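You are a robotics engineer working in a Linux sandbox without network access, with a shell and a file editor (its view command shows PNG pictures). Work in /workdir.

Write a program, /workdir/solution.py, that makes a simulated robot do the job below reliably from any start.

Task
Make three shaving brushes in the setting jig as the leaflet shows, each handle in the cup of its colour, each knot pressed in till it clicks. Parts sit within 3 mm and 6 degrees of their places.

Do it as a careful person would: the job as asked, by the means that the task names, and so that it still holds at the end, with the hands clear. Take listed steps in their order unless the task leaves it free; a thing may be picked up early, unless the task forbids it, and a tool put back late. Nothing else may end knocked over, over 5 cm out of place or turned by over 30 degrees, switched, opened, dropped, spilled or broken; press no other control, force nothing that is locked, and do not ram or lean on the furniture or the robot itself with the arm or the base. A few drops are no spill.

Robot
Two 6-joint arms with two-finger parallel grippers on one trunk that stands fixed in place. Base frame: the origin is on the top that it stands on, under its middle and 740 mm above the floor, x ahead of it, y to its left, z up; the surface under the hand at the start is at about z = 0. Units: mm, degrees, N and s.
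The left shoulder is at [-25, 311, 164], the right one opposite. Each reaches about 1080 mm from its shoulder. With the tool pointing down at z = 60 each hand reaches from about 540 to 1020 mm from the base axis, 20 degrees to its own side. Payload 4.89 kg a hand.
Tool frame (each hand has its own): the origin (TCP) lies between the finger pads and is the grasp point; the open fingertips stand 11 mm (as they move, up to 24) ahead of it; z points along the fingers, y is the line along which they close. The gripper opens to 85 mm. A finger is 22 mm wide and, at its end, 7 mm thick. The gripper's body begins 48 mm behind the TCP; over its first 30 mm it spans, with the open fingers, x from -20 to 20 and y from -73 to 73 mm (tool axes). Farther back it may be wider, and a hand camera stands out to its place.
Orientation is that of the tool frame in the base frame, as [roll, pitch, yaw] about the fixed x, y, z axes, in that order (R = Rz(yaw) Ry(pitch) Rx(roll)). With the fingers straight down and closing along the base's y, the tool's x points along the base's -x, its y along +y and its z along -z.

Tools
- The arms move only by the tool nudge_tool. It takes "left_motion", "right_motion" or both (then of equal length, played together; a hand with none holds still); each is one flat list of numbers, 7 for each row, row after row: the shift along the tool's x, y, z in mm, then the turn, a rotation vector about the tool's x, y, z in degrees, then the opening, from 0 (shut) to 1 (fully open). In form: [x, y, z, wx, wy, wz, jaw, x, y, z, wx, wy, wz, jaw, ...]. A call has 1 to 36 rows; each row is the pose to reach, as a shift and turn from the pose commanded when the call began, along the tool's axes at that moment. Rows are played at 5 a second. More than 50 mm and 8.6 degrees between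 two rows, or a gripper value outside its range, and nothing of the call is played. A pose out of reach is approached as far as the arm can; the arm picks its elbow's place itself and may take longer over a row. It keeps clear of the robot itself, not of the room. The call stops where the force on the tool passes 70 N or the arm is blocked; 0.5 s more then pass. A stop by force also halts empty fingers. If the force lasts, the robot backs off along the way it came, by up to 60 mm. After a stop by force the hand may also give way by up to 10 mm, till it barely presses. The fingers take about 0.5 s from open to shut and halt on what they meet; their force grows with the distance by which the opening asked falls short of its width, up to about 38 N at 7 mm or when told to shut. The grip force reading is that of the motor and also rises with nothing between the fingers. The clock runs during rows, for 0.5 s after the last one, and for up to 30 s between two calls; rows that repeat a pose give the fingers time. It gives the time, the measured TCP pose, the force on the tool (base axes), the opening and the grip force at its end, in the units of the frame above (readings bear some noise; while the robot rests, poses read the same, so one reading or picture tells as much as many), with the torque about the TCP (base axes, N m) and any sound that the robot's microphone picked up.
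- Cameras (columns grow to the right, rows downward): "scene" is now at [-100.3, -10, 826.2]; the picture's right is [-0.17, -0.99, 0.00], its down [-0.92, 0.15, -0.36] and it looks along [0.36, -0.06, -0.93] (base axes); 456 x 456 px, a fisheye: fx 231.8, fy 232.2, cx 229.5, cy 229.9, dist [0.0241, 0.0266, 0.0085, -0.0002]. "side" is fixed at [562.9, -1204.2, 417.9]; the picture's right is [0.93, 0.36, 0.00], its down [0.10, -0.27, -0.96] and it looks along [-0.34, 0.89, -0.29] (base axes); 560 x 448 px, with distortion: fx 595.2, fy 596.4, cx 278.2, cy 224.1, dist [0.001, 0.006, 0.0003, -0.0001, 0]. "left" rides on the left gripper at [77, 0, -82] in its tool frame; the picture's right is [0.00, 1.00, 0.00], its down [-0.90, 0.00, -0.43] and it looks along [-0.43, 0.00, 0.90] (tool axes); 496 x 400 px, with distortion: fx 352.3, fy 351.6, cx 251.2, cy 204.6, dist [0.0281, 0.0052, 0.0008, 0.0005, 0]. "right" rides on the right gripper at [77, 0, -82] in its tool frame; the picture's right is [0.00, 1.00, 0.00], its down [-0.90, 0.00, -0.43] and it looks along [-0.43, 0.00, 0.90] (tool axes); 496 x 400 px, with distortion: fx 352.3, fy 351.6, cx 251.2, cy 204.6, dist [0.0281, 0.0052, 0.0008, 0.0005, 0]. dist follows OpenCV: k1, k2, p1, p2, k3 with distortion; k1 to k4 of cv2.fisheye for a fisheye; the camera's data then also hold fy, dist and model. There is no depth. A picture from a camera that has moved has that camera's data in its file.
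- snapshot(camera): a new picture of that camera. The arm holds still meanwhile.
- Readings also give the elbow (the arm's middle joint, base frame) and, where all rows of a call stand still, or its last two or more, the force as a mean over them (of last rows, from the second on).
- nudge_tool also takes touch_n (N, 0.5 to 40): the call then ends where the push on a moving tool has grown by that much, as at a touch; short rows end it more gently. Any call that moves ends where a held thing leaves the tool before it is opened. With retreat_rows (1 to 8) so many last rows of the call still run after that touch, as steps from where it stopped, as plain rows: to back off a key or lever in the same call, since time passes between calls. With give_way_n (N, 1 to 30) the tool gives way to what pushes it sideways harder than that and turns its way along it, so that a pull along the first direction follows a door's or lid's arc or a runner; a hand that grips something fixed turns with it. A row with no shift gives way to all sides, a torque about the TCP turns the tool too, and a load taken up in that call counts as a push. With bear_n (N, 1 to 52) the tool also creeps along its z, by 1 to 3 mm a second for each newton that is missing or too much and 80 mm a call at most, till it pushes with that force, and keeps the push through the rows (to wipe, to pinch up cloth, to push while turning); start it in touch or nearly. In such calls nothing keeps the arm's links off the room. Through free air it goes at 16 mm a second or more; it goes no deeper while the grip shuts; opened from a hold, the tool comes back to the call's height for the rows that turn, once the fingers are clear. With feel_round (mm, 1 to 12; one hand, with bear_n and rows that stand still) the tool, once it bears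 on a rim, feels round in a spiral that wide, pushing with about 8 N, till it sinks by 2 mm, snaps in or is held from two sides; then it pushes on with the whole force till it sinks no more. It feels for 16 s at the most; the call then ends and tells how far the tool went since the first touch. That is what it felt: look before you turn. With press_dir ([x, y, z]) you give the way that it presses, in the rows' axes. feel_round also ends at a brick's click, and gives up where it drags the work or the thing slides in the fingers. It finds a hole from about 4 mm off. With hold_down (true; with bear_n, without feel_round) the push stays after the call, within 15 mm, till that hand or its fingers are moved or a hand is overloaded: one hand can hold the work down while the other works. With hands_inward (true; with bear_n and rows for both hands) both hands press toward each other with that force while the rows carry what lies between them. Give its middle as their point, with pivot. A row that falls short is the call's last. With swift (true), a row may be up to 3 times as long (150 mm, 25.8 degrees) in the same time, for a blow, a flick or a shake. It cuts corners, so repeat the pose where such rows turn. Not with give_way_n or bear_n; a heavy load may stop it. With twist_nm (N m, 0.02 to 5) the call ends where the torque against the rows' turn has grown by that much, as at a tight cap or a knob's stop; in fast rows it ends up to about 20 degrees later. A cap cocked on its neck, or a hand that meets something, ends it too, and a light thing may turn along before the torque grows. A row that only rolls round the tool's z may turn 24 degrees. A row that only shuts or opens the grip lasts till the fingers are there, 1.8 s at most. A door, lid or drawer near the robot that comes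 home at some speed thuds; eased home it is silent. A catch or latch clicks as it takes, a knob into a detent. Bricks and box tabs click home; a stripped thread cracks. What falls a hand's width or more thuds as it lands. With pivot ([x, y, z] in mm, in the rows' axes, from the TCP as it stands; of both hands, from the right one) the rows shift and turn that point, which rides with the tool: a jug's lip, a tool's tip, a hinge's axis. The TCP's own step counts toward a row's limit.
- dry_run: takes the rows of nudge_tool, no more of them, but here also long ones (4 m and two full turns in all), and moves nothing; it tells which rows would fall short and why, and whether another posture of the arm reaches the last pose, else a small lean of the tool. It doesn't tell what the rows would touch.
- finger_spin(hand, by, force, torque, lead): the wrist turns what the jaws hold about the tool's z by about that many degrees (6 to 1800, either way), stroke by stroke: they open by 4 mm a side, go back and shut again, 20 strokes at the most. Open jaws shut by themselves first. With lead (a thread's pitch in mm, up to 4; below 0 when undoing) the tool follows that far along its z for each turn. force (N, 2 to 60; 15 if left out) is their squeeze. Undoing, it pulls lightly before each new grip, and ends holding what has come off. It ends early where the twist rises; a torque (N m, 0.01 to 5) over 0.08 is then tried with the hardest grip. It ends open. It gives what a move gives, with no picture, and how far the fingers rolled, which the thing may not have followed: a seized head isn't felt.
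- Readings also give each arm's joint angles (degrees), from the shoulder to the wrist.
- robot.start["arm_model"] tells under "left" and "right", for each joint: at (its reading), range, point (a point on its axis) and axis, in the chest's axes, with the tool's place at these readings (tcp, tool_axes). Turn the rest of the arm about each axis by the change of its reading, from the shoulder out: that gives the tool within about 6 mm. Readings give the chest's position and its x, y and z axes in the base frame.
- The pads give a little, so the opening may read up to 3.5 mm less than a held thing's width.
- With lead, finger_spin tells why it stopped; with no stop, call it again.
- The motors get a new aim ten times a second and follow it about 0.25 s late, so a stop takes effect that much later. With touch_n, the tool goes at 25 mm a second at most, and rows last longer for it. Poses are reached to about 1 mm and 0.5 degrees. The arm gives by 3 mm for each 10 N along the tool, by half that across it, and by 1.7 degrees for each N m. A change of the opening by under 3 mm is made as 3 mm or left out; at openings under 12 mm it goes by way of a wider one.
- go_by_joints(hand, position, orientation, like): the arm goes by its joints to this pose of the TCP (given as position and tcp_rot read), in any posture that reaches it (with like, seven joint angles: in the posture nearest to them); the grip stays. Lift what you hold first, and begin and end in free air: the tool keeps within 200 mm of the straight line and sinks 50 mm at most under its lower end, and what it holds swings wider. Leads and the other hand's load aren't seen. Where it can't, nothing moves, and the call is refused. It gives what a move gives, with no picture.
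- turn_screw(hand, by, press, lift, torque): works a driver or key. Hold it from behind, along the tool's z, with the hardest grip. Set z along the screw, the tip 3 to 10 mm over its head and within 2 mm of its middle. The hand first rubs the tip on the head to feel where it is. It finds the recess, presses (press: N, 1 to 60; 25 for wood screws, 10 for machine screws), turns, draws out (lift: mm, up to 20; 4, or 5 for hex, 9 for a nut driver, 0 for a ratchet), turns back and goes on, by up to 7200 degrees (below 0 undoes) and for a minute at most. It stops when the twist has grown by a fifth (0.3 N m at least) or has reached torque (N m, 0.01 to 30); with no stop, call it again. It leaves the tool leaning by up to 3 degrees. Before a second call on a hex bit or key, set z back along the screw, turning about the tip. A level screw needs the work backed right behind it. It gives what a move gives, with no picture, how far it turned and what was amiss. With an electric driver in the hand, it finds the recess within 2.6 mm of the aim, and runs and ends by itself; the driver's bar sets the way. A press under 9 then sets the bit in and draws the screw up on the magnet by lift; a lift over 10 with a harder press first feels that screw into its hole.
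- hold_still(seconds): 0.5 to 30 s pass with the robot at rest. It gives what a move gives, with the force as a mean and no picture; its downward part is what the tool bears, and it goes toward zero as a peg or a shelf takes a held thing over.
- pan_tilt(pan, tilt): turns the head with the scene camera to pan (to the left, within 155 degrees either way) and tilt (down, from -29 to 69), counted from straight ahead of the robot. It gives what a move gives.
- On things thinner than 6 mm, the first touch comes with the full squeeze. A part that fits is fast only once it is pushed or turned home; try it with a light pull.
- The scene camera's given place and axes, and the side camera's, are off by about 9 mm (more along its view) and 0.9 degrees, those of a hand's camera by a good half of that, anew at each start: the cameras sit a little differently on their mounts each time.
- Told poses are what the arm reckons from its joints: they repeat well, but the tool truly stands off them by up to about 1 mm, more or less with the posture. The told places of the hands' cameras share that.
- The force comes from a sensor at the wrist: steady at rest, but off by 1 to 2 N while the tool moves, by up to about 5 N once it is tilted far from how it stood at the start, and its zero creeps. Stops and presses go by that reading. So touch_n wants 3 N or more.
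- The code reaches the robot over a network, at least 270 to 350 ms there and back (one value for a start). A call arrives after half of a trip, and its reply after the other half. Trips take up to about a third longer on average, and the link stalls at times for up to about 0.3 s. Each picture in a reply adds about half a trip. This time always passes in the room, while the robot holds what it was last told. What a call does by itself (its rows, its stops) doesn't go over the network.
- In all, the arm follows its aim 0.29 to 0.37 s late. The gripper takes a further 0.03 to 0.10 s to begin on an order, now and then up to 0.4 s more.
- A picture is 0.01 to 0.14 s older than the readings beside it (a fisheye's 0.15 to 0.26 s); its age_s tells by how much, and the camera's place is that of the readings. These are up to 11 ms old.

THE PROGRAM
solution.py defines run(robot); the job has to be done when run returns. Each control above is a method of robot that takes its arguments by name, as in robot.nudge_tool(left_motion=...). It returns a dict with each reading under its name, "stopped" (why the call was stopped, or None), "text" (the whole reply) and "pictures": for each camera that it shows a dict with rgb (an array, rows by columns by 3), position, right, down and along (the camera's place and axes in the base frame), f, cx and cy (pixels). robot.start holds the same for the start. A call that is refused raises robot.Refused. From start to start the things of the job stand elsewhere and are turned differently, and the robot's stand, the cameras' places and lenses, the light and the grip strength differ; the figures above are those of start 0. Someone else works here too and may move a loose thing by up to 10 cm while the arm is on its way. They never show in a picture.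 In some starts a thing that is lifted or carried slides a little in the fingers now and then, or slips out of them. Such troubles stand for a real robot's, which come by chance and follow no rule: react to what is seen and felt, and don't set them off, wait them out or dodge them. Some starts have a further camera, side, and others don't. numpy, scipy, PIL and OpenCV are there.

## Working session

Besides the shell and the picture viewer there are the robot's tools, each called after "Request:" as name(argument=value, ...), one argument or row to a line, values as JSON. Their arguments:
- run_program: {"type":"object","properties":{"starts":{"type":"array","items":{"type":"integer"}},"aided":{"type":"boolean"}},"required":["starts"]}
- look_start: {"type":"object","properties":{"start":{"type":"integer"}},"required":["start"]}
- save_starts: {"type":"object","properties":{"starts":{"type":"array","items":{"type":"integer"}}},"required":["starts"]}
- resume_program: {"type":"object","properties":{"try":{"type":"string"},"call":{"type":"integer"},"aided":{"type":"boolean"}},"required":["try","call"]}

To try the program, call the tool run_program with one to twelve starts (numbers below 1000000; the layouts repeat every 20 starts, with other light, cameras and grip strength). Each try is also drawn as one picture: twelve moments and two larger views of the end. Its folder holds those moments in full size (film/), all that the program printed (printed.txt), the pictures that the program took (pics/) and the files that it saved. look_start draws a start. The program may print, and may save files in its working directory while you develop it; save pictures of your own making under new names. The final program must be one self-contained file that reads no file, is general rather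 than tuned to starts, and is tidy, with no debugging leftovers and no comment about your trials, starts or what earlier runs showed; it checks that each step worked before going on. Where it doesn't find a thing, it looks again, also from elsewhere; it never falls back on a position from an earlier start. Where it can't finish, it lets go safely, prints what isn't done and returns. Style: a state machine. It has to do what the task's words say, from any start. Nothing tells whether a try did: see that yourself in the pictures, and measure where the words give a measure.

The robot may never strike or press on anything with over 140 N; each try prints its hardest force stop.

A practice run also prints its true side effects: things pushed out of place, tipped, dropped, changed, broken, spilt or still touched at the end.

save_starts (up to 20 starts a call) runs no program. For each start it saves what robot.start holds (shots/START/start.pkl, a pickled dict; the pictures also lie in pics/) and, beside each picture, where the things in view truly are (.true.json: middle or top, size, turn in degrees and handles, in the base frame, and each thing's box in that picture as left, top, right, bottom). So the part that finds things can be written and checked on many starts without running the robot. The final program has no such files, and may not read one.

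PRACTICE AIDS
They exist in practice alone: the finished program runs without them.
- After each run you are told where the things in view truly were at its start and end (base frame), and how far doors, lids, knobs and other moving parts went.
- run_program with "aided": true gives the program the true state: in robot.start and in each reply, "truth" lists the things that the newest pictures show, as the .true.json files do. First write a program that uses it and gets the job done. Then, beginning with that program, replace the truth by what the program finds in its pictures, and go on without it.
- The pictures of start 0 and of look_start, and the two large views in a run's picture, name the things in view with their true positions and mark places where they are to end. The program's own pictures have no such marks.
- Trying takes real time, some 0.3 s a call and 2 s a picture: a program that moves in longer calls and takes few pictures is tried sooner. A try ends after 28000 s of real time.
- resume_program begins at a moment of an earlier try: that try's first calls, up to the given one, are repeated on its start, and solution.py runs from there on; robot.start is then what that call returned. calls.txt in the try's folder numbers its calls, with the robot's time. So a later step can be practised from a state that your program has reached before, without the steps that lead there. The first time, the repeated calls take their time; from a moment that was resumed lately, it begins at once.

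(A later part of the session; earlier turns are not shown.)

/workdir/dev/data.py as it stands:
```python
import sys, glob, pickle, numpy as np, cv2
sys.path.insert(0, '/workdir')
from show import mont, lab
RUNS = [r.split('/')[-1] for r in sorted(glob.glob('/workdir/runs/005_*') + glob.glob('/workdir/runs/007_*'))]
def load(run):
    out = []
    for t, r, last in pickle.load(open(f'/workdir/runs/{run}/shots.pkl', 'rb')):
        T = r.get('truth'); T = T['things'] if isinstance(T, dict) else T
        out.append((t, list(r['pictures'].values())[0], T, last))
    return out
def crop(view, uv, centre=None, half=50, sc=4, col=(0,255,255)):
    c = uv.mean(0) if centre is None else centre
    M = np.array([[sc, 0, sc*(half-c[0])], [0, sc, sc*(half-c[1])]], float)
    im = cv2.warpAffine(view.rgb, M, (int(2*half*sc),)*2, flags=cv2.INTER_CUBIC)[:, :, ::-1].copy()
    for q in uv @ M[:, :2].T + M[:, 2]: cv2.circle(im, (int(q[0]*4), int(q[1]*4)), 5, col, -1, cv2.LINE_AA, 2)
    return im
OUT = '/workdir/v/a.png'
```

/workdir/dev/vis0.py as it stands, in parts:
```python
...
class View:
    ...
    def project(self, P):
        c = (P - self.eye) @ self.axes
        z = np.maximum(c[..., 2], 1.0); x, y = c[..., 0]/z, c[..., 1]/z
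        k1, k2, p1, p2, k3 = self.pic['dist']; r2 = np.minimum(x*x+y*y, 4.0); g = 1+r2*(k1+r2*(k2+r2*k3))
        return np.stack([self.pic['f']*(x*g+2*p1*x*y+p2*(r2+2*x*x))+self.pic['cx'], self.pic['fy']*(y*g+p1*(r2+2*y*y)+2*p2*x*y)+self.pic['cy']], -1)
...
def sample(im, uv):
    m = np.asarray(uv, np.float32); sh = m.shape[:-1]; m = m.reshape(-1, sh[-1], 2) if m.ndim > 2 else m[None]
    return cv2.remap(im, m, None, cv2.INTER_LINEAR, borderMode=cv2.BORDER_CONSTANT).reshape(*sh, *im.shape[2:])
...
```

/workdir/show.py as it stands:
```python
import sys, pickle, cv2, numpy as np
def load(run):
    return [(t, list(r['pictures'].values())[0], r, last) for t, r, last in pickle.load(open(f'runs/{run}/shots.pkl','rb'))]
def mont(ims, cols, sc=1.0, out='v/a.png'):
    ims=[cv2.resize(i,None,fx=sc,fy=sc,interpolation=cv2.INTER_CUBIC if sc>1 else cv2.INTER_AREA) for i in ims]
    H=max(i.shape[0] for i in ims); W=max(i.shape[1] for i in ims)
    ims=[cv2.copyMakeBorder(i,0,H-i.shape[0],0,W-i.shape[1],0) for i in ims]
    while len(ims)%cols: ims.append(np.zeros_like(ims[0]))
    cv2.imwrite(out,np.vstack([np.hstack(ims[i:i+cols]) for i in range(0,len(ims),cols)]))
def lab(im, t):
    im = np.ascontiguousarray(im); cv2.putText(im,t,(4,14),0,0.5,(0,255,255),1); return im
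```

View /workdir/v/a.png

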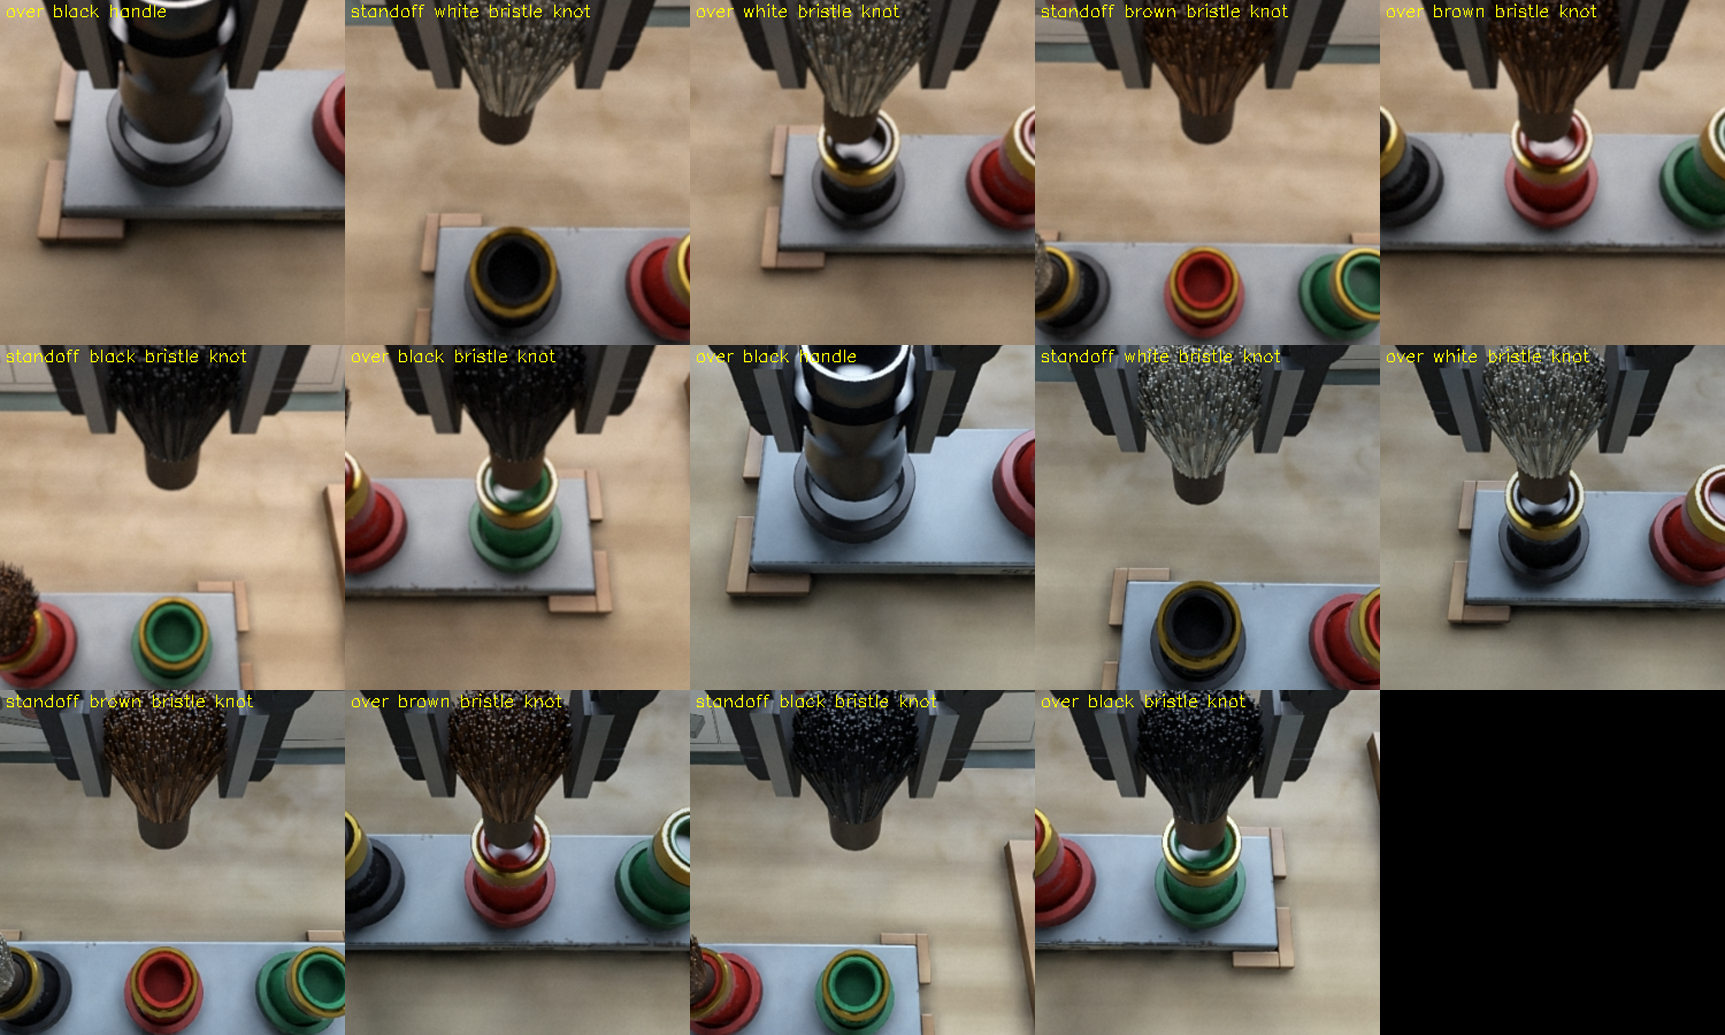

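```bash
cd /workdir && grep -v SNAP runs/007_start14/log.txt | sed -n 16,50p | cut -c1-190; echo; grep -h -B3 -A1 "left the tool" runs/007*/log.txt runs/005*/log.txt | grep -v SNAP | cut -c1-230 | head -40; grep -h "SLIP\|MOVE" runs/007*/printed.txt runs/005*/printed.txt | awk '{k=$3$4$5; if(k!=p) print; p=k}' | head -70
```

```text
go [ 340 -380  180] t=42.6 p=[340.4, -379.9, 179.5] r=[179.9, -0.1, 179.9] F=[-0.3, 0.6, 0.3] T=[-0.08, -0.04, -0.02] gap=85.3 gf=0.0 stop=None []
go [ 340. -380.  180.] t=43.8 p=[340.5, -380.0, 179.6] r=[179.9, -0.1, 179.8] F=[-0.3, 0.9, 0.4] T=[-0.11, -0.05, -0.02] gap=85.3 gf=0.2 stop=None []
go [ 320. -180.  180.] t=45.8 p=[320.0, -180.1, 180.5] r=[-179.8, -0.1, 179.8] F=[0.2, 0.0, 0.4] T=[0.03, 0.01, 0.0] gap=64.1 gf=0.1 stop=None []
go [ 320 -180  120] t=47.5 p=[320.8, -179.9, 120.0] r=[179.9, -0.1, 179.8] F=[-0.2, 0.3, 0.5] T=[-0.03, -0.02, 0.02] gap=64.1 gf=0.1 stop=None []
go [ 320. -180.   52.] t=52.0 p=[320.6, -180.3, 52.6] r=[179.9, -0.1, 179.8] F=[-0.1, 0.4, 0.6] T=[-0.07, -0.01, -0.01] gap=64.1 gf=0.1 stop=None []
go [ 320.2 -180.1   52.6] t=53.5 p=[319.7, -179.7, 52.4] r=[179.9, -0.1, 179.8] F=[-0.1, 0.4, 0.7] T=[-0.05, 0.0, -0.02] gap=64.1 gf=0.0 stop=None []
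go [ 320.2 -180.1   52.6] t=56.0 p=[319.7, -179.7, 52.7] r=[179.9, 0.0, 179.8] F=[-0.1, 0.3, 1.4] T=[-0.04, -0.03, -0.01] gap=33.6 gf=35.5 stop=None []
go [ 320. -180.  140.] t=57.4 p=[319.7, -179.6, 139.1] r=[179.9, -0.1, 179.8] F=[-0.3, 0.2, -0.8] T=[-0.03, -0.04, -0.01] gap=33.6 gf=35.9 stop=None []
go [ 360 -460  140] t=60.6 p=[360.1, -459.1, 139.8] r=[179.9, -0.1, 179.8] F=[-0.1, 0.8, -0.3] T=[-0.11, -0.02, -0.01] gap=33.6 gf=36.3 stop=None []
go [ 310 -460  140] t=62.5 p=[310.0, -459.5, 139.4] r=[179.9, -0.1, 179.8] F=[-0.3, 0.6, -0.4] T=[-0.08, -0.03, 0.0] gap=33.6 gf=35.5 stop=None []
go [ 310 -460   87] t=64.2 p=[310.7, -460.0, 87.4] r=[180.0, 0.0, 179.8] F=[0.1, 0.3, 0.0] T=[-0.03, 0.02, 0.0] gap=33.6 gf=36.0 stop=None []
go [ 309.5 -460.    87. ] t=65.6 p=[310.7, -460.0, 87.4] r=[179.9, -0.1, 179.8] F=[0.3, 0.5, 0.0] T=[-0.05, 0.04, 0.0] gap=33.6 gf=35.8 stop=None []
go [ 309. -460.   87.] t=67.0 p=[309.4, -459.5, 87.0] r=[179.9, -0.1, 179.8] F=[0.0, 0.4, 0.0] T=[-0.05, 0.0, 0.0] gap=33.6 gf=35.9 stop=None []
go [ 309. -460.   58.] t=70.0 p=[309.4, -459.5, 64.8] r=[179.9, 0.0, 179.8] F=[-0.2, 0.2, 1.2] T=[-0.05, -0.08, -0.01] gap=33.6 gf=35.8 stop=stopped in row 8 (right hand): the force on the t
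go [ 309.4 -459.5   64.8] t=71.6 p=[309.4, -459.4, 64.7] r=[179.9, 0.0, 179.8] F=[-0.5, 0.5, 0.3] T=[-0.06, -0.08, 0.0] gap=55.1 gf=0.0 stop=None []
go [ 310 -460  134] t=73.1 p=[310.2, -459.9, 133.8] r=[180.0, 0.1, 179.8] F=[-0.2, 0.6, 0.2] T=[-0.08, -0.03, -0.02] gap=55.1 gf=0.1 stop=None []
RESULT green handle 0.8 None ([310.0, -460.0, 49.0], 0)
go [ 310. -460.  140.] t=74.8 p=[310.1, -459.8, 139.9] r=[179.9, 0.0, 179.8] F=[-0.4, 0.4, -0.1] T=[-0.06, -0.06, -0.01] gap=55.1 gf=0.0 stop=None []
go [ 250 -180  140] t=77.2 p=[248.3, -180.5, 139.5] r=[-179.6, 0.2, -179.7] F=[-0.3, 0.7, 0.2] T=[-0.07, -0.05, 0.0] gap=64.1 gf=0.1 stop=None []
go [ 250 -180  120] t=78.6 p=[249.1, -180.1, 119.6] r=[-179.9, 0.2, -179.7] F=[-0.2, 0.4, 0.4] T=[-0.04, -0.04, 0.01] gap=64.1 gf=0.1 stop=None []
go [ 250. -180.   52.] t=83.1 p=[249.0, -180.5, 51.7] r=[-179.9, 0.1, -179.7] F=[-0.2, 0.2, 0.3] T=[-0.02, -0.04, 0.02] gap=64.1 gf=0.1 stop=None []
go [ 249.7 -180.2   51.7] t=84.5 p=[250.2, -180.0, 51.2] r=[-179.9, 0.1, -179.7] F=[-0.5, 0.3, 0.2] T=[-0.05, -0.06, 0.02] gap=64.1 gf=0.1 stop=None []
go [ 249.7 -180.2   51.7] t=87.0 p=[250.0, -180.1, 51.6] r=[-179.9, 0.2, -179.7] F=[-0.6, 0.3, 0.6] T=[-0.02, -0.14, 0.01] gap=33.6 gf=35.7 stop=None []
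go [ 250. -180.  140.] t=88.4 p=[250.1, -180.0, 139.3] r=[-179.9, 0.1, -179.7] F=[-0.2, 0.3, -0.8] T=[-0.03, -0.02, -0.01] gap=33.6 gf=35.6 stop=None []
go [ 360 -380  140] t=91.4 p=[359.6, -380.5, 139.4] r=[-179.9, 0.2, -179.7] F=[-0.5, 0.8, -0.6] T=[-0.13, -0.06, -0.01] gap=33.6 gf=35.4 stop=None []
go [ 310 -380  140] t=93.3 p=[309.7, -379.9, 139.4] r=[-179.9, 0.2, -179.7] F=[0.2, 0.5, -0.1] T=[-0.07, 0.03, -0.01] gap=33.6 gf=35.6 stop=None []
go [ 310 -380   87] t=94.9 p=[309.6, -380.1, 86.7] r=[-179.9, 0.2, -179.7] F=[-0.2, 0.4, -0.1] T=[-0.06, -0.05, 0.01] gap=33.6 gf=36.1 stop=None []
go [ 310. -380.   58.] t=98.0 p=[310.0, -380.3, 63.5] r=[-179.9, 0.2, -179.7] F=[0.2, 0.3, 1.1] T=[-0.05, -0.04, 0.0] gap=33.6 gf=35.5 stop=stopped in row 8 (right hand): the force on the to
go [ 310.  -380.3   63.5] t=100.0 p=[309.9, -380.2, 63.5] r=[-179.9, 0.2, -179.7] F=[-0.3, 0.5, 0.5] T=[-0.08, -0.05, 0.0] gap=54.8 gf=0.1 stop=None []
go [ 310 -380  134] t=101.5 p=[309.6, -380.0, 134.3] r=[-179.8, 0.3, -179.7] F=[-0.1, 0.9, 0.0] T=[-0.11, -0.02, -0.01] gap=55.1 gf=0.2 stop=None []
RESULT red handle -0.5 None ([310.0, -380.0, 49.0], 0)
go [ 310. -380.  140.] t=103.2 p=[310.1, -380.1, 139.5] r=[-179.9, 0.2, -179.7] F=[-0.2, 0.8, -0.4] T=[-0.09, -0.03, -0.02] gap=55.1 gf=0.1 stop=None []
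go [ 390 -180  140] t=105.2 p=[390.1, -179.9, 139.9] r=[-179.8, -0.5, 179.7] F=[-0.2, 0.4, -0.1] T=[-0.05, -0.04, 0.0] gap=64.1 gf=0.0 stop=None []
go [ 390 -180  120] t=106.6 p=[390.2, -179.9, 119.8] r=[-180.0, -0.4, 179.7] F=[-0.1, 0.5, 0.8] T=[-0.08, -0.01, 0.0] gap=64.1 gf=0.0 stop=None []
go [ 390. -180.   52.] t=111.1 p=[390.5, -179.5, 51.9] r=[-180.0, -0.4, 179.7] F=[-0.3, 0.5, 0.5] T=[-0.08, -0.04, 0.01] gap=64.1 gf=0.1 stop=None []

go [ 389.7 -179.7   51.8] t=108.8 p=[389.9, -179.8, 52.3] r=[180.0, 0.0, -180.0] F=[-0.9, -0.8, 3.1] T=[0.1, -0.05, 0.0] gap=33.5 gf=41.4 stop=None []
go [ 390. -180.  140.] t=110.1 p=[390.5, -180.5, 140.0] r=[180.0, 0.0, -180.0] F=[-0.2, -0.3, -0.3] T=[0.05, -0.02, -0.04] gap=31.2 gf=3.2 stop=None []
go [ 360 -300  140] t=111.5 p=[388.1, -188.9, 139.9] r=[179.9, 0.0, 180.0] F=[-0.1, 0.0, 0.2] T=[0.01, -0.01, -0.01] gap=0.0 gf=30.9 stop=stopped in row 1 (right hand): the held thing left the tool; the commanded pose is now the m
--
go [ 390.2 -104.9   33.2] t=204.8 p=[390.4, -105.2, 33.2] r=[179.9, 0.0, -179.7] F=[0.5, -0.5, -0.1] T=[0.07, 0.07, 0.02] gap=64.5 gf=0.0 stop=None []
go [ 390.2 -104.9   33.2] t=207.1 p=[390.4, -105.2, 33.3] r=[179.9, 0.0, -179.7] F=[0.3, -0.3, 0.1] T=[0.05, 0.02, 0.02] gap=33.5 gf=36.3 stop=None []
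go [ 390. -105.  125.] t=208.7 p=[389.3, -105.4, 126.1] r=[179.8, 0.0, -179.7] F=[0.5, -0.4, -0.1] T=[0.05, 0.08, 0.0] gap=0.0 gf=27.6 stop=stopped in row 3 (right hand): the held thing left the tool; the commanded pose is now the
SLIP lift brass collar [ 1.  -0.3 -2.3] 0 33.5 140.6
SLIP lift white bristle knot [-0.3  1.1 -0.3] 5 35.1 227.5
SLIP over brown bristle knot [0.  0.7 0.9] 3 34.3 261.7
SLIP standoff red handle [ 0.  -0.4 -2.1] 1 33.5 85.3
SLIP lift black handle [-52.5   4.5 -99. ] 90 31.2 110.1
SLIP standoff black handle [-50.1  12.9 -98.9] 90 0.0 111.5
MOVED brass collar (250, -105) [320.0, -105.0, 14.0] 0 121.0
MOVED brass collar (320, -105) [390.0, -105.0, 14.0] 0 151.7
MOVED brass collar (390, -105) [310.0, -32.0, 14.0] 0 179.5
SLIP over black bristle knot [-0.1 -2.4  1.8] 6 35.2 298.0
SLIP lift red handle [ 0.8  0.7 -2.4] 0 33.6 83.4
SLIP over brass collar [-1.1  0.2 -2.1] 0 33.5 145.6
MOVED red handle (250, -180) [210.0, -141.0, 37.0] 0 75.6
MOVED green handle (320, -180) [347.0, -193.0, 37.0] 0 47.2
SLIP standoff brass collar [ 0.4 -0.1 -5. ] 0 33.6 141.5
MOVED black handle (390, -180) [460.0, -119.0, 37.0] 0 101.0
MOVED red handle (250, -180) [229.0, -266.0, 37.0] 0 72.7
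SLIP lift red handle [  0.5   0.4 -19.7] 0 34.0 83.6
SLIP lift brass collar [ 0.6  0.2 -4.1] 0 33.6 134.6
SLIP standoff brass collar [-0.1 -0.1 -5. ] 0 33.6 138.0
SLIP over brass collar [-0.2  0.  -4.8] 0 33.6 144.0
SLIP over black bristle knot [0.7 2.5 1.1] 6 35.1 310.8
SLIP standoff brass collar [ 1.   0.1 -2.6] 0 33.5 179.7
SLIP standoff white bristle knot [-0.4 -3.6  2.1] 9 34.7 231.4
SLIP lift red handle [ 0.6 -0.1 -2.1] 0 33.5 81.8
SLIP lift brass collar [-0.6 -0.5 -3.8] 3 33.5 139.2
SLIP standoff brass collar [ 0.2  0.3 -3.9] 3 33.5 142.7
SLIP over brass collar [-0.4  0.1 -4.4] 3 33.5 147.5
SLIP standoff brown bristle knot [-0.4 -1.8  1.7] 6 35.1 269.2
```

Request:
save_starts(
  starts=[41,62,83,104,125,146,1007,2008,30009,400010,555551,999992],
)

```text
shots/41: start.pkl, pics/000_scene.true.json, pics/000_right.true.json, pics/000_left.true.json, pics/000_side.true.json
shots/62: start.pkl, pics/000_scene.true.json, pics/000_right.true.json, pics/000_left.true.json, pics/000_side.true.json
shots/83: start.pkl, pics/000_scene.true.json, pics/000_right.true.json, pics/000_left.true.json, pics/000_side.true.json
shots/104: start.pkl, pics/000_scene.true.json, pics/000_right.true.json, pics/000_left.true.json, pics/000_side.true.json
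shots/125: start.pkl, pics/000_scene.true.json, pics/000_right.true.json, pics/000_left.true.json, pics/000_side.true.json
shots/146: start.pkl, pics/000_scene.true.json, pics/000_right.true.json, pics/000_left.true.json, pics/000_side.true.json
shots/1007: start.pkl, pics/000_scene.true.json, pics/000_right.true.json, pics/000_left.true.json, pics/000_side.true.json
shots/2008: start.pkl, pics/000_scene.true.json, pics/000_right.true.json, pics/000_left.true.json, pics/000_side.true.json
shots/30009: start.pkl, pics/000_scene.true.json, pics/000_right.true.json, pics/000_left.true.json, pics/000_side.true.json
shots/400010: start.pkl, pics/000_scene.true.json, pics/000_right.true.json, pics/000_left.true.json, pics/000_side.true.json
shots/555551: start.pkl, pics/000_scene.true.json, pics/000_right.true.json, pics/000_left.true.json, pics/000_side.true.json
shots/999992: start.pkl, pics/000_scene.true.json, pics/000_right.true.json, pics/000_left.true.json, pics/000_side.true.json
```

```bash
cd /workdir && python - <<'E'
import pickle, json, numpy as np, cv2
from show import mont, lab
ims=[]
for n in [41, 62, 83, 104, 125, 146, 1007, 2008, 30009, 400010, 555551, 999992]:
    s=pickle.load(open(f'shots/{n}/start.pkl','rb'))
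    T=json.load(open(f'shots/{n}/pics/000_scene.true.json')); T=T['things'] if isinstance(T,dict) else T
    L=[t for t in T if 'leaf' in t['name']][0]
    print(n,[(t['name'][:9],t['centre']) for t in T if 'jig' in t['name'] or 'red' in t['name'] or 'leaf' in t['name']], s['right_position'], s['left_position'])
    b=[v for k,v in L.items() if 'box' in k][0]; b=[int(x) for x in b]
    ims.append(lab(cv2.resize(s['pictures']['scene']['rgb'][b[1]:b[3],b[0]:b[2],::-1],(420,330),interpolation=cv2.INTER_CUBIC),str(n)))
mont(ims,4)
E
```

```text
Traceback (most recent call last):
  File "<stdin>", line 7, in <module>
IndexError: list index out of range
```

View /workdir/v/a.png

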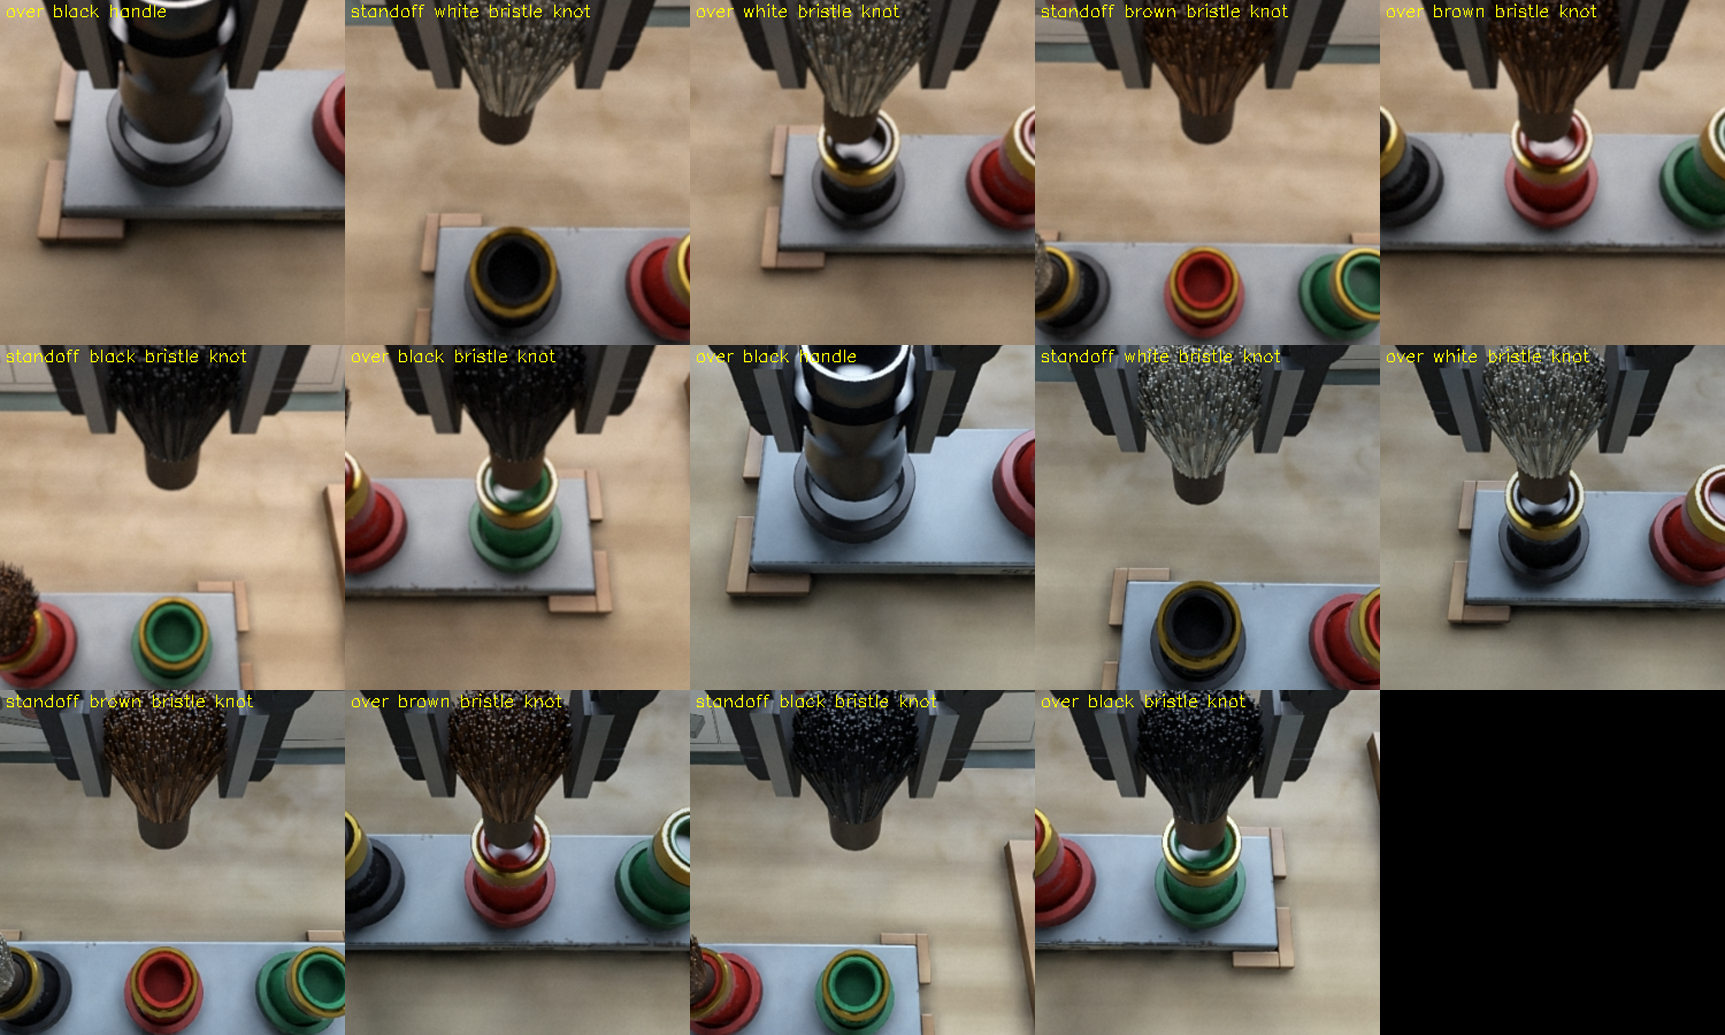

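```bash
cd /workdir && python - <<'E'
import pickle, json, numpy as np, cv2
from show import mont, lab
ims=[]
for n in [41, 62, 83, 104, 125, 146, 1007, 2008, 30009, 400010, 555551, 999992]:
    s=pickle.load(open(f'shots/{n}/start.pkl','rb'))
    T=json.load(open(f'shots/{n}/pics/000_scene.true.json')); T=T['things'] if isinstance(T,dict) else T
    print(n,[(t['name'][:9],t['centre']) for t in T if 'jig' in t['name'] or 'red' in t['name'] or 'leaf' in t['name']], s['right_position'], s['left_position'])
    L=[t for t in T if 'leaf' in t['name']]
    if not L: continue
    b=[v for k,v in L[0].items() if 'box' in k][0]; b=[int(x) for x in b]
    ims.append(lab(cv2.resize(s['pictures']['scene']['rgb'][b[1]:b[3],b[0]:b[2],::-1],(330,260),interpolation=cv2.INTER_CUBIC),str(n)))
mont(ims,4)
E
```

```text
41 [('red handl', [250.0, -180.0, 37.0])] [349.1, -903.6, 286.8] [383.5, -55.7, 342.8]
62 [('red handl', [250.0, -180.0, 37.0]), ('leaflet', [607.0, -386.0, 133.0]), ('setting j', [310.0, -380.0, 21.0])] [287.5, -764.2, 266.4] [551.6, -102.8, 254.7]
83 [('red handl', [250.0, -180.0, 37.0])] [295.9, -770.6, 249.9] [385.8, -48.9, 320.9]
104 [('red handl', [250.0, -180.0, 37.0])] [286.6, -764.1, 257.2] [386.5, -40.9, 352.3]
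125 [('red handl', [250.0, -180.0, 37.0]), ('leaflet', [608.0, -422.0, 133.0]), ('setting j', [310.0, -380.0, 21.0])] [302.8, -775.6, 251.5] [468.7, -70.5, 265.9]
146 [('red handl', [250.0, -180.0, 37.0]), ('leaflet', [612.0, -384.0, 133.0]), ('setting j', [310.0, -380.0, 21.0])] [389.4, -540.6, 353.3] [385.9, -48.0, 356.4]
1007 [('red handl', [250.0, -180.0, 37.0]), ('leaflet', [605.0, -364.0, 133.0]), ('setting j', [310.0, -380.0, 21.0])] [307.4, -779.9, 276.1] [472.5, -43.0, 263.6]
2008 [('red handl', [250.0, -180.0, 37.0]), ('leaflet', [605.0, -382.0, 133.0])] [319.0, -791.9, 284.8] [561.1, -12.9, 312.1]
30009 [('red handl', [250.0, -180.0, 37.0]), ('leaflet', [617.0, -376.0, 133.0])] [297.3, -771.2, 327.7] [607.2, -44.5, 267.6]
400010 [('red handl', [250.0, -180.0, 37.0]), ('leaflet', [612.0, -390.0, 133.0])] [307.1, -779.4, 271.7] [559.7, -39.7, 323.0]
555551 [('red handl', [250.0, -180.0, 37.0])] [349.4, -901.5, 355.9] [387.6, -26.6, 338.4]
999992 [('red handl', [250.0, -180.0, 37.0]), ('leaflet', [615.0, -395.0, 133.0]), ('setting j', [310.0, -380.0, 21.0])] [302.2, -775.1, 317.6] [469.9, -67.6, 263.4]
```

View /workdir/v/a.png

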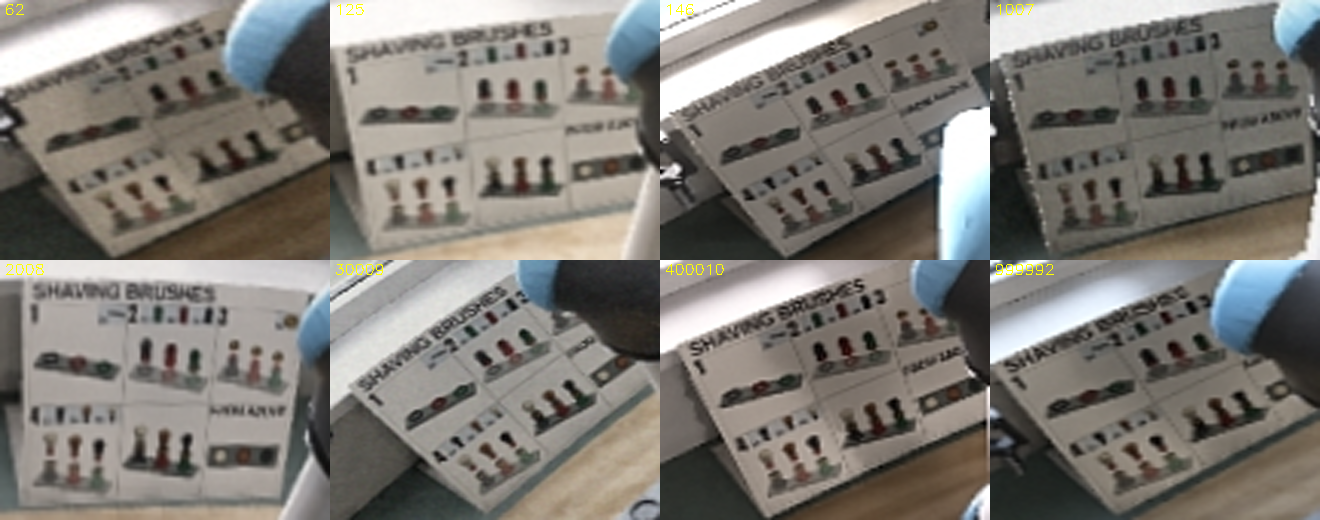

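```bash
mkdir -p /workdir/src && cd /workdir/src && cat > a_geometry.py <<'E'
from dataclasses import dataclass
from functools import cached_property
from itertools import combinations, product

import cv2
import numpy as np
from scipy.optimize import least_squares
from scipy.spatial.transform import Rotation

UP = np.array([0.0, 0.0, 1.0])
FLAT = np.array([1.0, 1.0, 0.0])


def unit(v):
    return v / np.maximum(np.linalg.norm(v, axis=-1, keepdims=True), 1e-9)


def turn(vector):
    """The matrix of a rotation vector in degrees."""
    return Rotation.from_rotvec(vector, degrees=True).as_matrix()


def heading(yaw):
    return np.array([np.cos(np.radians(yaw)), np.sin(np.radians(yaw)), 0.0])


def across(axis):
    """Two unit vectors at right angles to the axis and to each other."""
    a = unit(np.cross([0.0, 1.0, 0.0] if abs(axis[1]) < 0.9 else [1.0, 0.0, 0.0], axis))
    return a, np.cross(axis, a)


def circle(axis, count):
    a, b = across(axis)
    t = np.linspace(0, 2 * np.pi, count, endpoint=False)[:, None]
    return np.cos(t) * a + np.sin(t) * b


@dataclass
class Pose:
    """A round part's place: the middle of its lower face, and its axis."""
    foot: np.ndarray
    axis: np.ndarray

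    def at(self, height):
        return self.foot + height * self.axis

    @property
    def tilt(self):
        return np.degrees(np.arccos(np.clip(self.axis[2], -1, 1)))


class Shape:
    """A body of revolution; its profiles and rims are lists of (radius, height)."""

    def __init__(self, outer, bore, rims):
        self.outer, self.bore, self.rims = np.array(outer, float), np.array(bore, float), rims
        self.radius, self.height = self.outer.max(0)

    def hidden(self, pose, points, eye):
        """Which of the points the body itself hides from the eye."""
        steps = np.r_[np.arange(0.8, 8, 0.8), np.arange(8, 80, 2.0)]
        rays = points[:, None] - pose.foot + unit(eye - points)[:, None] * steps[:, None]
        h = rays @ pose.axis
        r = np.sqrt(np.maximum((rays ** 2).sum(-1) - h * h, 0))
        outer = np.interp(h, self.outer[:, 1], self.outer[:, 0])
        bore = np.interp(h, self.bore[:, 1], self.bore[:, 0], left=-1)
        return ((h > 0.35) & (h < self.height - 0.35) & (r < outer - 0.35) & (r > bore + 0.35)).any(1)

    def outline(self, pose, eye, step=2.0):
        """Points and tangents of the rims and flanks that the eye sees."""
        points, tangents = [], []
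        for r, h in self.rims:
            spokes = circle(pose.axis, int(2 * np.pi * r / step))
            points.append(pose.at(h) + r * spokes)
            tangents.append(np.cross(pose.axis, spokes))
        eye_h = (eye - pose.foot) @ pose.axis
        sight = eye - pose.at(eye_h)
        toward, eye_r = unit(sight), max(np.linalg.norm(sight), 1e-6)
        aside = np.cross(pose.axis, toward)
        for (r0, h0), (r1, h1) in zip(self.outer, self.outer[1:]):
            if h1 - h0 < step / 2:
                continue
            count = int(np.ceil((h1 - h0) / step))
            k = (np.arange(count)[:, None] + 0.5) / count
            r, h, slope = r0 + k * (r1 - r0), h0 + k * (h1 - h0), (r1 - r0) / (h1 - h0)
            cos = (r + slope * (eye_h - h)) / eye_r
            if np.abs(cos).max() < 1:
                for side in (-aside, aside):
                    spokes = cos * toward + np.sqrt(1 - cos * cos) * side
                    points.append(pose.at(h) + r * spokes)
                    tangents.append(unit(pose.axis + slope * spokes))
        points, tangents = np.vstack(points), np.vstack(tangents)
        seen = ~self.hidden(pose, points, eye)
        return points[seen], tangents[seen]

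    def silhouette(self, pose, project, size):
        """The body as a mask of that size."""
        def fill(*circles):
            points = project(np.vstack([pose.at(h) + r * spokes for r, h in circles]))
            hull = cv2.convexHull(np.round(points * 8).astype(np.int32))
            return cv2.fillConvexPoly(np.zeros(size, np.uint8), hull, 1, shift=3) > 0

        spokes = circle(pose.axis, 24)
        mask = np.any([fill(*pair) for pair in zip(self.outer, self.outer[1:])], axis=0)
        if self.bore[0, 1] == 0:
            mask &= ~(fill(self.bore[0]) & fill(self.bore[-1]))
        return mask


CUP = Shape([(23.4, 0), (23.4, 12)], [(18, 0), (18, 10.5), (19.5, 12)],
            [(23.4, 0), (23.4, 12), (18, 0), (18, 10.5)])
HANDLE = Shape([(17, 0), (17, 11), (14.8, 24), (17, 41), (17, 44), (13.3, 44.01), (13.3, 55)], [(10.5, 44), (10.5, 55)],
               [(17, 0), (17, 44), (13.3, 55), (11, 55)])
COLLAR = Shape([(17, 0), (17, 10)], [(14.5, 0), (14.5, 10)], [(17, 0), (17, 10), (14.5, 0), (14.5, 10)])
KNOT = Shape([(10, 0), (10, 20), (18, 50), (18, 54), (15.5, 60), (10, 64.5), (3, 66)], [(0, 70)], [(10, 0)])
E
cd ../dev && cat > t6.py <<'E'
import sys; sys.path.insert(0,'../src')
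from vis0 import View; from data import *
from a_geometry import *
res = pickle.load(open('cal.pkl','rb'))
# side overlays to check profiles
ims=[]
for run in ['007_start14','007_start16']:
    m,C=res[run]; o=(C-[[310,-300,21],[310,-380,21],[310,-460,21.]]).mean(0)*[1,1,0]
    for t,p,T,l in load(run):
        if t in ('at red handle','at white bristle knot','pre white bristle knot','pre red handle','at brown bristle knot') or (t in('at brass collar',) and len(ims)%6==2):
            v=View(p,m); name=t.split(' ',1)[1]; sh=HANDLE if 'handle' in t else COLLAR if 'collar' in t else KNOT
            c=min([x for x in T if x['name']==name],key=lambda x:np.hypot(*(np.array(x['centre'])-l['right_position'])[:2]))['centre']
            pose=Pose(np.array([c[0],c[1],9.])+o,UP)
            P,Tt=sh.outline(pose,v.eye,2.5); uv=v.project(P); h=np.ptp(uv,axis=0).max()*0.6
            im=crop(v,uv,(uv.min(0)+uv.max(0))/2,h,150/h)[::-1,::-1]
            ims.append(lab(im,t))
mont(ims,6,1,OUT)
E
python t6.py
```

```text
(no output)
```

View /workdir/v/a.png

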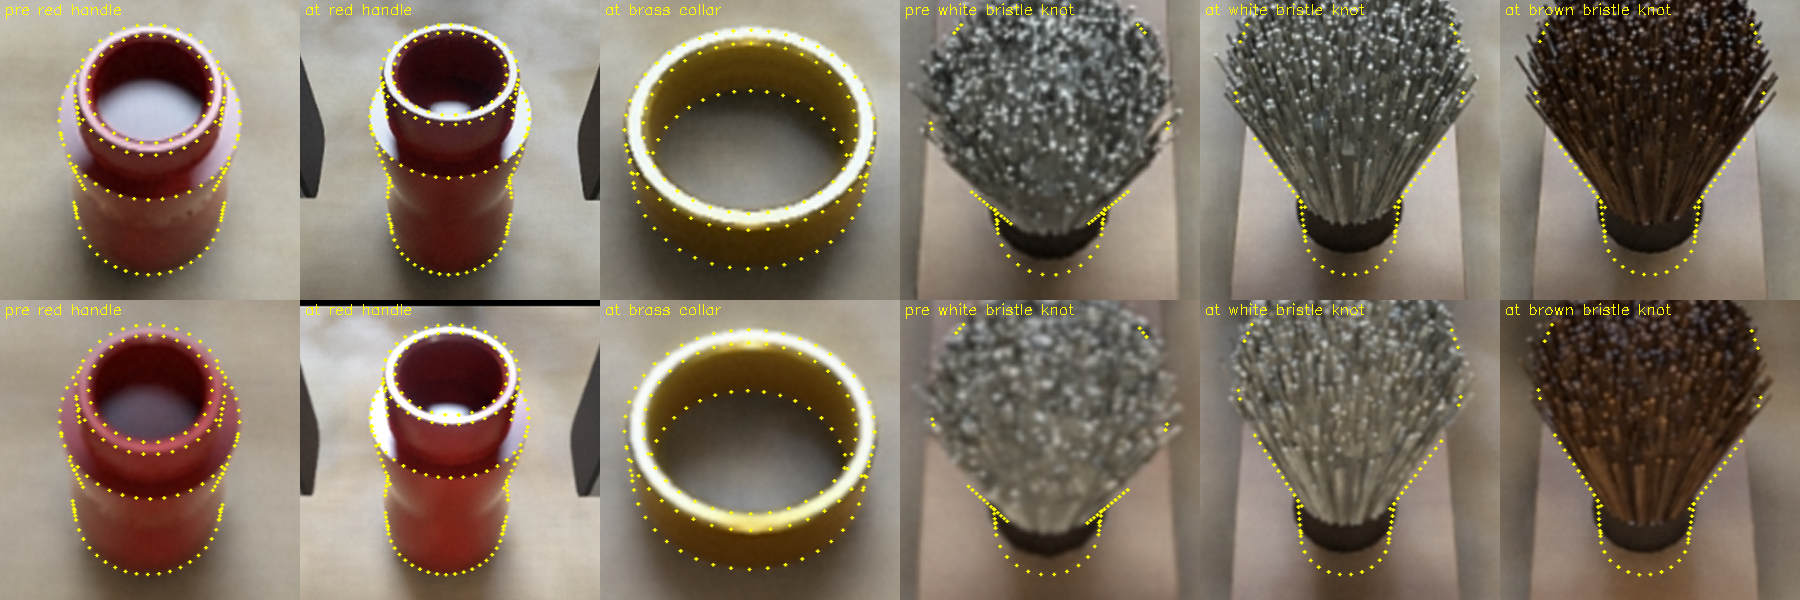

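```bash
cd /workdir/src && python - <<'E'
s=open('a_geometry.py').read()
i=s.index('class Shape:')
s=s[:i]+'''class Shape:
    """A body of revolution; its outer profile, bore and sharp rims are lists of (radius, height)."""

    def __init__(self, outer, bore, rims):
        self.outer, self.bore, self.rims = np.array(outer, float), np.array(bore, float), rims
        self.radius, self.height = self.outer.max(0)

    def hides(self, pose, points, eye):
        """Which of the points the body hides from the eye."""
        steps = np.r_[np.arange(0.8, 8, 0.8), np.arange(8, 80, 1.5)]
        rays = points[:, None] - pose.foot + unit(eye - points)[:, None] * steps[:, None]
        h = rays @ pose.axis
        r = np.sqrt(np.maximum((rays ** 2).sum(-1) - h * h, 0))
        outer = np.interp(h, self.outer[:, 1], self.outer[:, 0])
        bore = np.interp(h, self.bore[:, 1], self.bore[:, 0], left=-1)
        return ((h > 0.35) & (h < self.height - 0.35) & (r < outer - 0.35) & (r > bore + 0.35)).any(1)

    def outline(self, pose, eye, step=2.0):
        """Points and tangents of the edges that the eye sees: rims, bends on the horizon, and flanks."""
        points, tangents = [], []
        slopes = np.diff(self.outer[:, 0]) / np.diff(self.outer[:, 1])
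        bends = [(r, h, pair) for (r, h), pair in zip(self.outer[1:], zip(slopes, slopes[1:])) if (r, h) not in self.rims]
        for r, h, pair in [(r, h, None) for r, h in self.rims] + bends:
            spokes = circle(pose.axis, int(2 * np.pi * r / step))
            if pair:
                below, above = (((spokes - s * pose.axis) * (eye - pose.at(h) - r * spokes)).sum(1) for s in pair)
                spokes = spokes[below * above < 0]
            points.append(pose.at(h) + r * spokes)
            tangents.append(np.cross(pose.axis, spokes))
        eye_h = (eye - pose.foot) @ pose.axis
        sight = eye - pose.at(eye_h)
        toward, eye_r = unit(sight), max(np.linalg.norm(sight), 1e-6)
        aside = np.cross(pose.axis, toward)
        for (r0, h0), h1, slope in zip(self.outer, self.outer[1:, 1], slopes):
            h = np.arange(h0 + step / 2, h1, step)[:, None]
            r = r0 + slope * (h - h0)
            cos = (r0 + slope * (eye_h - h0)) / eye_r
            for side in (-aside, aside) if abs(cos) < 1 else ():
                spoke = cos * toward + np.sqrt(1 - cos * cos) * side
                points.append(pose.at(h) + r * spoke)
                tangents.append(np.tile(unit(pose.axis + slope * spoke), (len(h), 1)))
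        points, tangents = np.vstack(points), np.vstack(tangents)
        seen = ~self.hides(pose, points, eye)
        return points[seen], tangents[seen]

    def cover(self, pose, eye):
        """Points on lines of sight that meet the body, and on those that just miss it."""
        middle = pose.at(self.height / 2)
        a, b = across(unit(middle - eye))
        steps = np.linspace(-1, 1, 27) * (np.hypot(self.radius, self.height / 2) + 6)
        grid = middle + steps[:, None, None] * a + steps[:, None] * b
        behind = grid + 40 * unit(grid - eye)
        met = self.hides(pose, behind.reshape(-1, 3), eye).reshape(grid.shape[:2])
        near = cv2.dilate(met.astype(np.uint8), np.ones((5, 5))) > 0
        return grid[met], grid[near & ~met]


CUP = Shape([(23.4, 0), (23.4, 12)], [(18, 0), (18, 10.5), (19.5, 12)],
            [(23.4, 0), (23.4, 12), (18, 0), (18, 10.5)])
HANDLE = Shape([(17, 0), (17, 11), (14.8, 24), (17, 41), (17, 44), (13.2, 44.01), (13.2, 55)], [(10.5, 44), (10.5, 55)],
               [(17, 0), (17, 44), (13, 55), (11.2, 55)])
COLLAR = Shape([(17, 0), (17, 10)], [(14.5, 0), (14.5, 10)], [(17, 0), (17, 10), (14.5, 0), (14.5, 10)])
KNOT = Shape([(10, 0), (10, 20), (18, 47), (18, 54), (15.5, 60), (10, 64.5), (3, 66)], [(0, 70)], [(10, 0)])
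'''
open('a_geometry.py','w').write(s)
E
cd ../dev && python t6.py && cp ../v/a.png ../v/b.png && cat > t7.py <<'E'
import sys; sys.path.insert(0,'../src')
from vis0 import View, sample; from data import *
from a_geometry import *
res = pickle.load(open('cal.pkl','rb'))
def tints(rgb):
    r,g,b = np.log(cv2.GaussianBlur(rgb.astype(np.float32),(0,0),1.0)+6).transpose(2,0,1)
    t = np.dstack([(r+g+b)/3, r-g, g-b])
    lo,hi = np.percentile(r-b,[60,90]); ref=np.median(t[(r-b>=lo)&(r-b<=hi)],axis=0)
    grey = np.log(rgb.astype(np.float32).mean(2)+6)
    grain = cv2.medianBlur(cv2.blur(np.abs(grey-cv2.medianBlur(grey,5)),(3,3)),5)
    return np.dstack([t-ref, grain]).astype(np.float32), ref
acc={}; refs=[]
for run in RUNS[8:]:
    m,C=res[run]; o=(C-[[310,-300,21],[310,-380,21],[310,-460,21.]]).mean(0)*[1,1,0]
    rr=[]
    for t,p,T,l in load(run):
        if not t.startswith(('survey','pre','cal','final','done')): continue
        v=View(p,m); F,ref=tints(v.rgb); rr.append(ref)
        def add(n,P):
            uv=v.project(P); k=(uv[:,0]>3)&(uv[:,0]<492)&(uv[:,1]>3)&(uv[:,1]<(396 if abs(0)<0 else 270))
            if k.mean()>0.95: acc.setdefault(n,[]).append(sample(F,uv[k]))
        for x in T:
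            n=x['name']; sh=HANDLE if 'handle' in n else COLLAR if 'collar' in n else KNOT if 'knot' in n else None
            if sh is None or x['tilt'] or x['foot_top_z'][0]>10: continue
            add(n.replace(' bristle',''), sh.cover(Pose(np.r_[x['centre'][:2],9.]+o,UP),v.eye)[0])
        if t=='cal':
            for n,c in zip(('black','red','green'),C): add(n+' cup',CUP.cover(Pose(c,UP),v.eye)[0])
        R=np.random.rand(100,3)
        if t in('cal','survey'):
            add('jig',o+[290,-350,21]+R*[40,15,0]); add('wood',o+[190,-500,9]+R*[60,200,0]); add('wood',o+[400,-500,9]+R*[60,200,0]); add('rack',o+[350,-605,21]+R*[10,20,0]); add('table',o+[130,-200,0]+R*[30,100,0])
    rr=np.array(rr); print(run,np.round(np.median(rr,0),2),np.round(np.ptp(rr,axis=0),2))
pickle.dump(acc,open('tint.pkl','wb'))
import matplotlib; matplotlib.use('Agg'); import matplotlib.pyplot as plt
f,ax=plt.subplots(3,10,figsize=(20,8),sharey='row',sharex='row')
for j,g in enumerate([('red handle','red cup'),('green handle','green cup'),('black handle','black cup'),('brass collar',),('black knot',),('brown knot',),('white knot',),('wood',),('rack',),('jig','table')]):
    for n in g:
        X=np.vstack(acc[n]); X=X[np.random.choice(len(X),1500)]
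        for i,(a,b) in enumerate([(1,2),(0,2),(0,3)]): ax[i,j].plot(X[:,a],X[:,b] if b<3 else np.log10(X[:,3]+.002),'.',ms=1.5); ax[i,j].grid(True)
    ax[0,j].set_title(','.join(g),fontsize=9)
plt.tight_layout(); plt.savefig(OUT,dpi=85)
E
python t7.py
```

```text
007_start10 [5.2  0.14 0.19] [0.31 0.03 0.03]
007_start11 [4.99 0.13 0.19] [0.2  0.02 0.02]
007_start12 [4.97 0.15 0.2 ] [0.25 0.02 0.02]
007_start13 [4.97 0.12 0.2 ] [0.31 0.03 0.04]
007_start14 [5.04 0.04 0.12] [0.37 0.02 0.04]
007_start15 [5.12 0.13 0.17] [0.27 0.02 0.02]
007_start16 [4.88 0.09 0.15] [0.41 0.08 0.08]
007_start17 [5.06 0.11 0.15] [0.16 0.02 0.02]
007_start18 [4.69 0.09 0.15] [0.54 0.07 0.09]
007_start19 [5.04 0.11 0.21] [0.27 0.04 0.05]
007_start20 [5.03 0.13 0.19] [0.43 0.04 0.05]
007_start9 [5.02 0.07 0.12] [0.36 0.03 0.04]Traceback (most recent call last):
  File "/workdir/dev/t7.py", line 33, in <module>
    import matplotlib; matplotlib.use('Agg'); import matplotlib.pyplot as plt
    ^^^^^^^^^^^^^^^^^
ModuleNotFoundError: No module named 'matplotlib'
```

```bash
cd /workdir/dev && cat > t8.py <<'E'
from data import *
acc=pickle.load(open('tint.pkl','rb'))
G=[('red handle','red cup'),('green handle','green cup'),('black handle','black cup'),('brass collar',),('black knot',),('brown knot',),('white knot',),('wood','rack'),('jig','table')]
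rows=[]
for a,b,ra,rb in [(1,2,(-1.5,1.5),(-.6,1.2)),(0,2,(-3,1),(-.6,1.2)),(0,3,(-3,1),(-2.7,-.3))]:
    row=[]
    for g in G:
        im=np.full((190,190,3),255,np.uint8); f=lambda x,r:((x-r[0])/(r[1]-r[0])*189).astype(int)
        for t in np.arange(-3,2,.5):
            x=f(np.array(t),ra); y=189-f(np.array(t),rb); c=(120,)*3 if t==0 else (220,)*3
            cv2.line(im,(int(x),0),(int(x),189),c); cv2.line(im,(0,int(y)),(189,int(y)),c)
        for n,c in zip(g,[(0,0,200),(200,100,0)]):
            X=np.vstack(acc[n]); X=X[np.random.choice(len(X),2500)]; Y=X[:,b] if b<3 else np.log10(X[:,3]+.002)
            im[np.clip(189-f(Y,rb),0,189),np.clip(f(X[:,a],ra),0,189)]=c
        cv2.putText(im,','.join(g),(2,10),0,.35,(0,0,0)); im[:,-1]=0; im[-1]=0; row.append(im)
    rows.append(np.hstack(row))
cv2.imwrite(OUT,np.vstack(rows))
np.set_printoptions(precision=2,suppress=True,linewidth=200)
for n,a in acc.items():
    M=np.array([np.median(x,0) for x in a]); print(f'{n:13s}',len(a),np.percentile(M,2,axis=0),np.median(M,0),np.percentile(M,98,axis=0), np.round(np.percentile(M[:,3],[2,50,98]),3))
E
python t8.py
```

```text
Traceback (most recent call last):
  File "/workdir/dev/t8.py", line 13, in <module>
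    X=np.vstack(acc[n]); X=X[np.random.choice(len(X),2500)]; Y=X[:,b] if b<3 else np.log10(X[:,3]+.002)
                ~~~^^^
KeyError: 'table'
```

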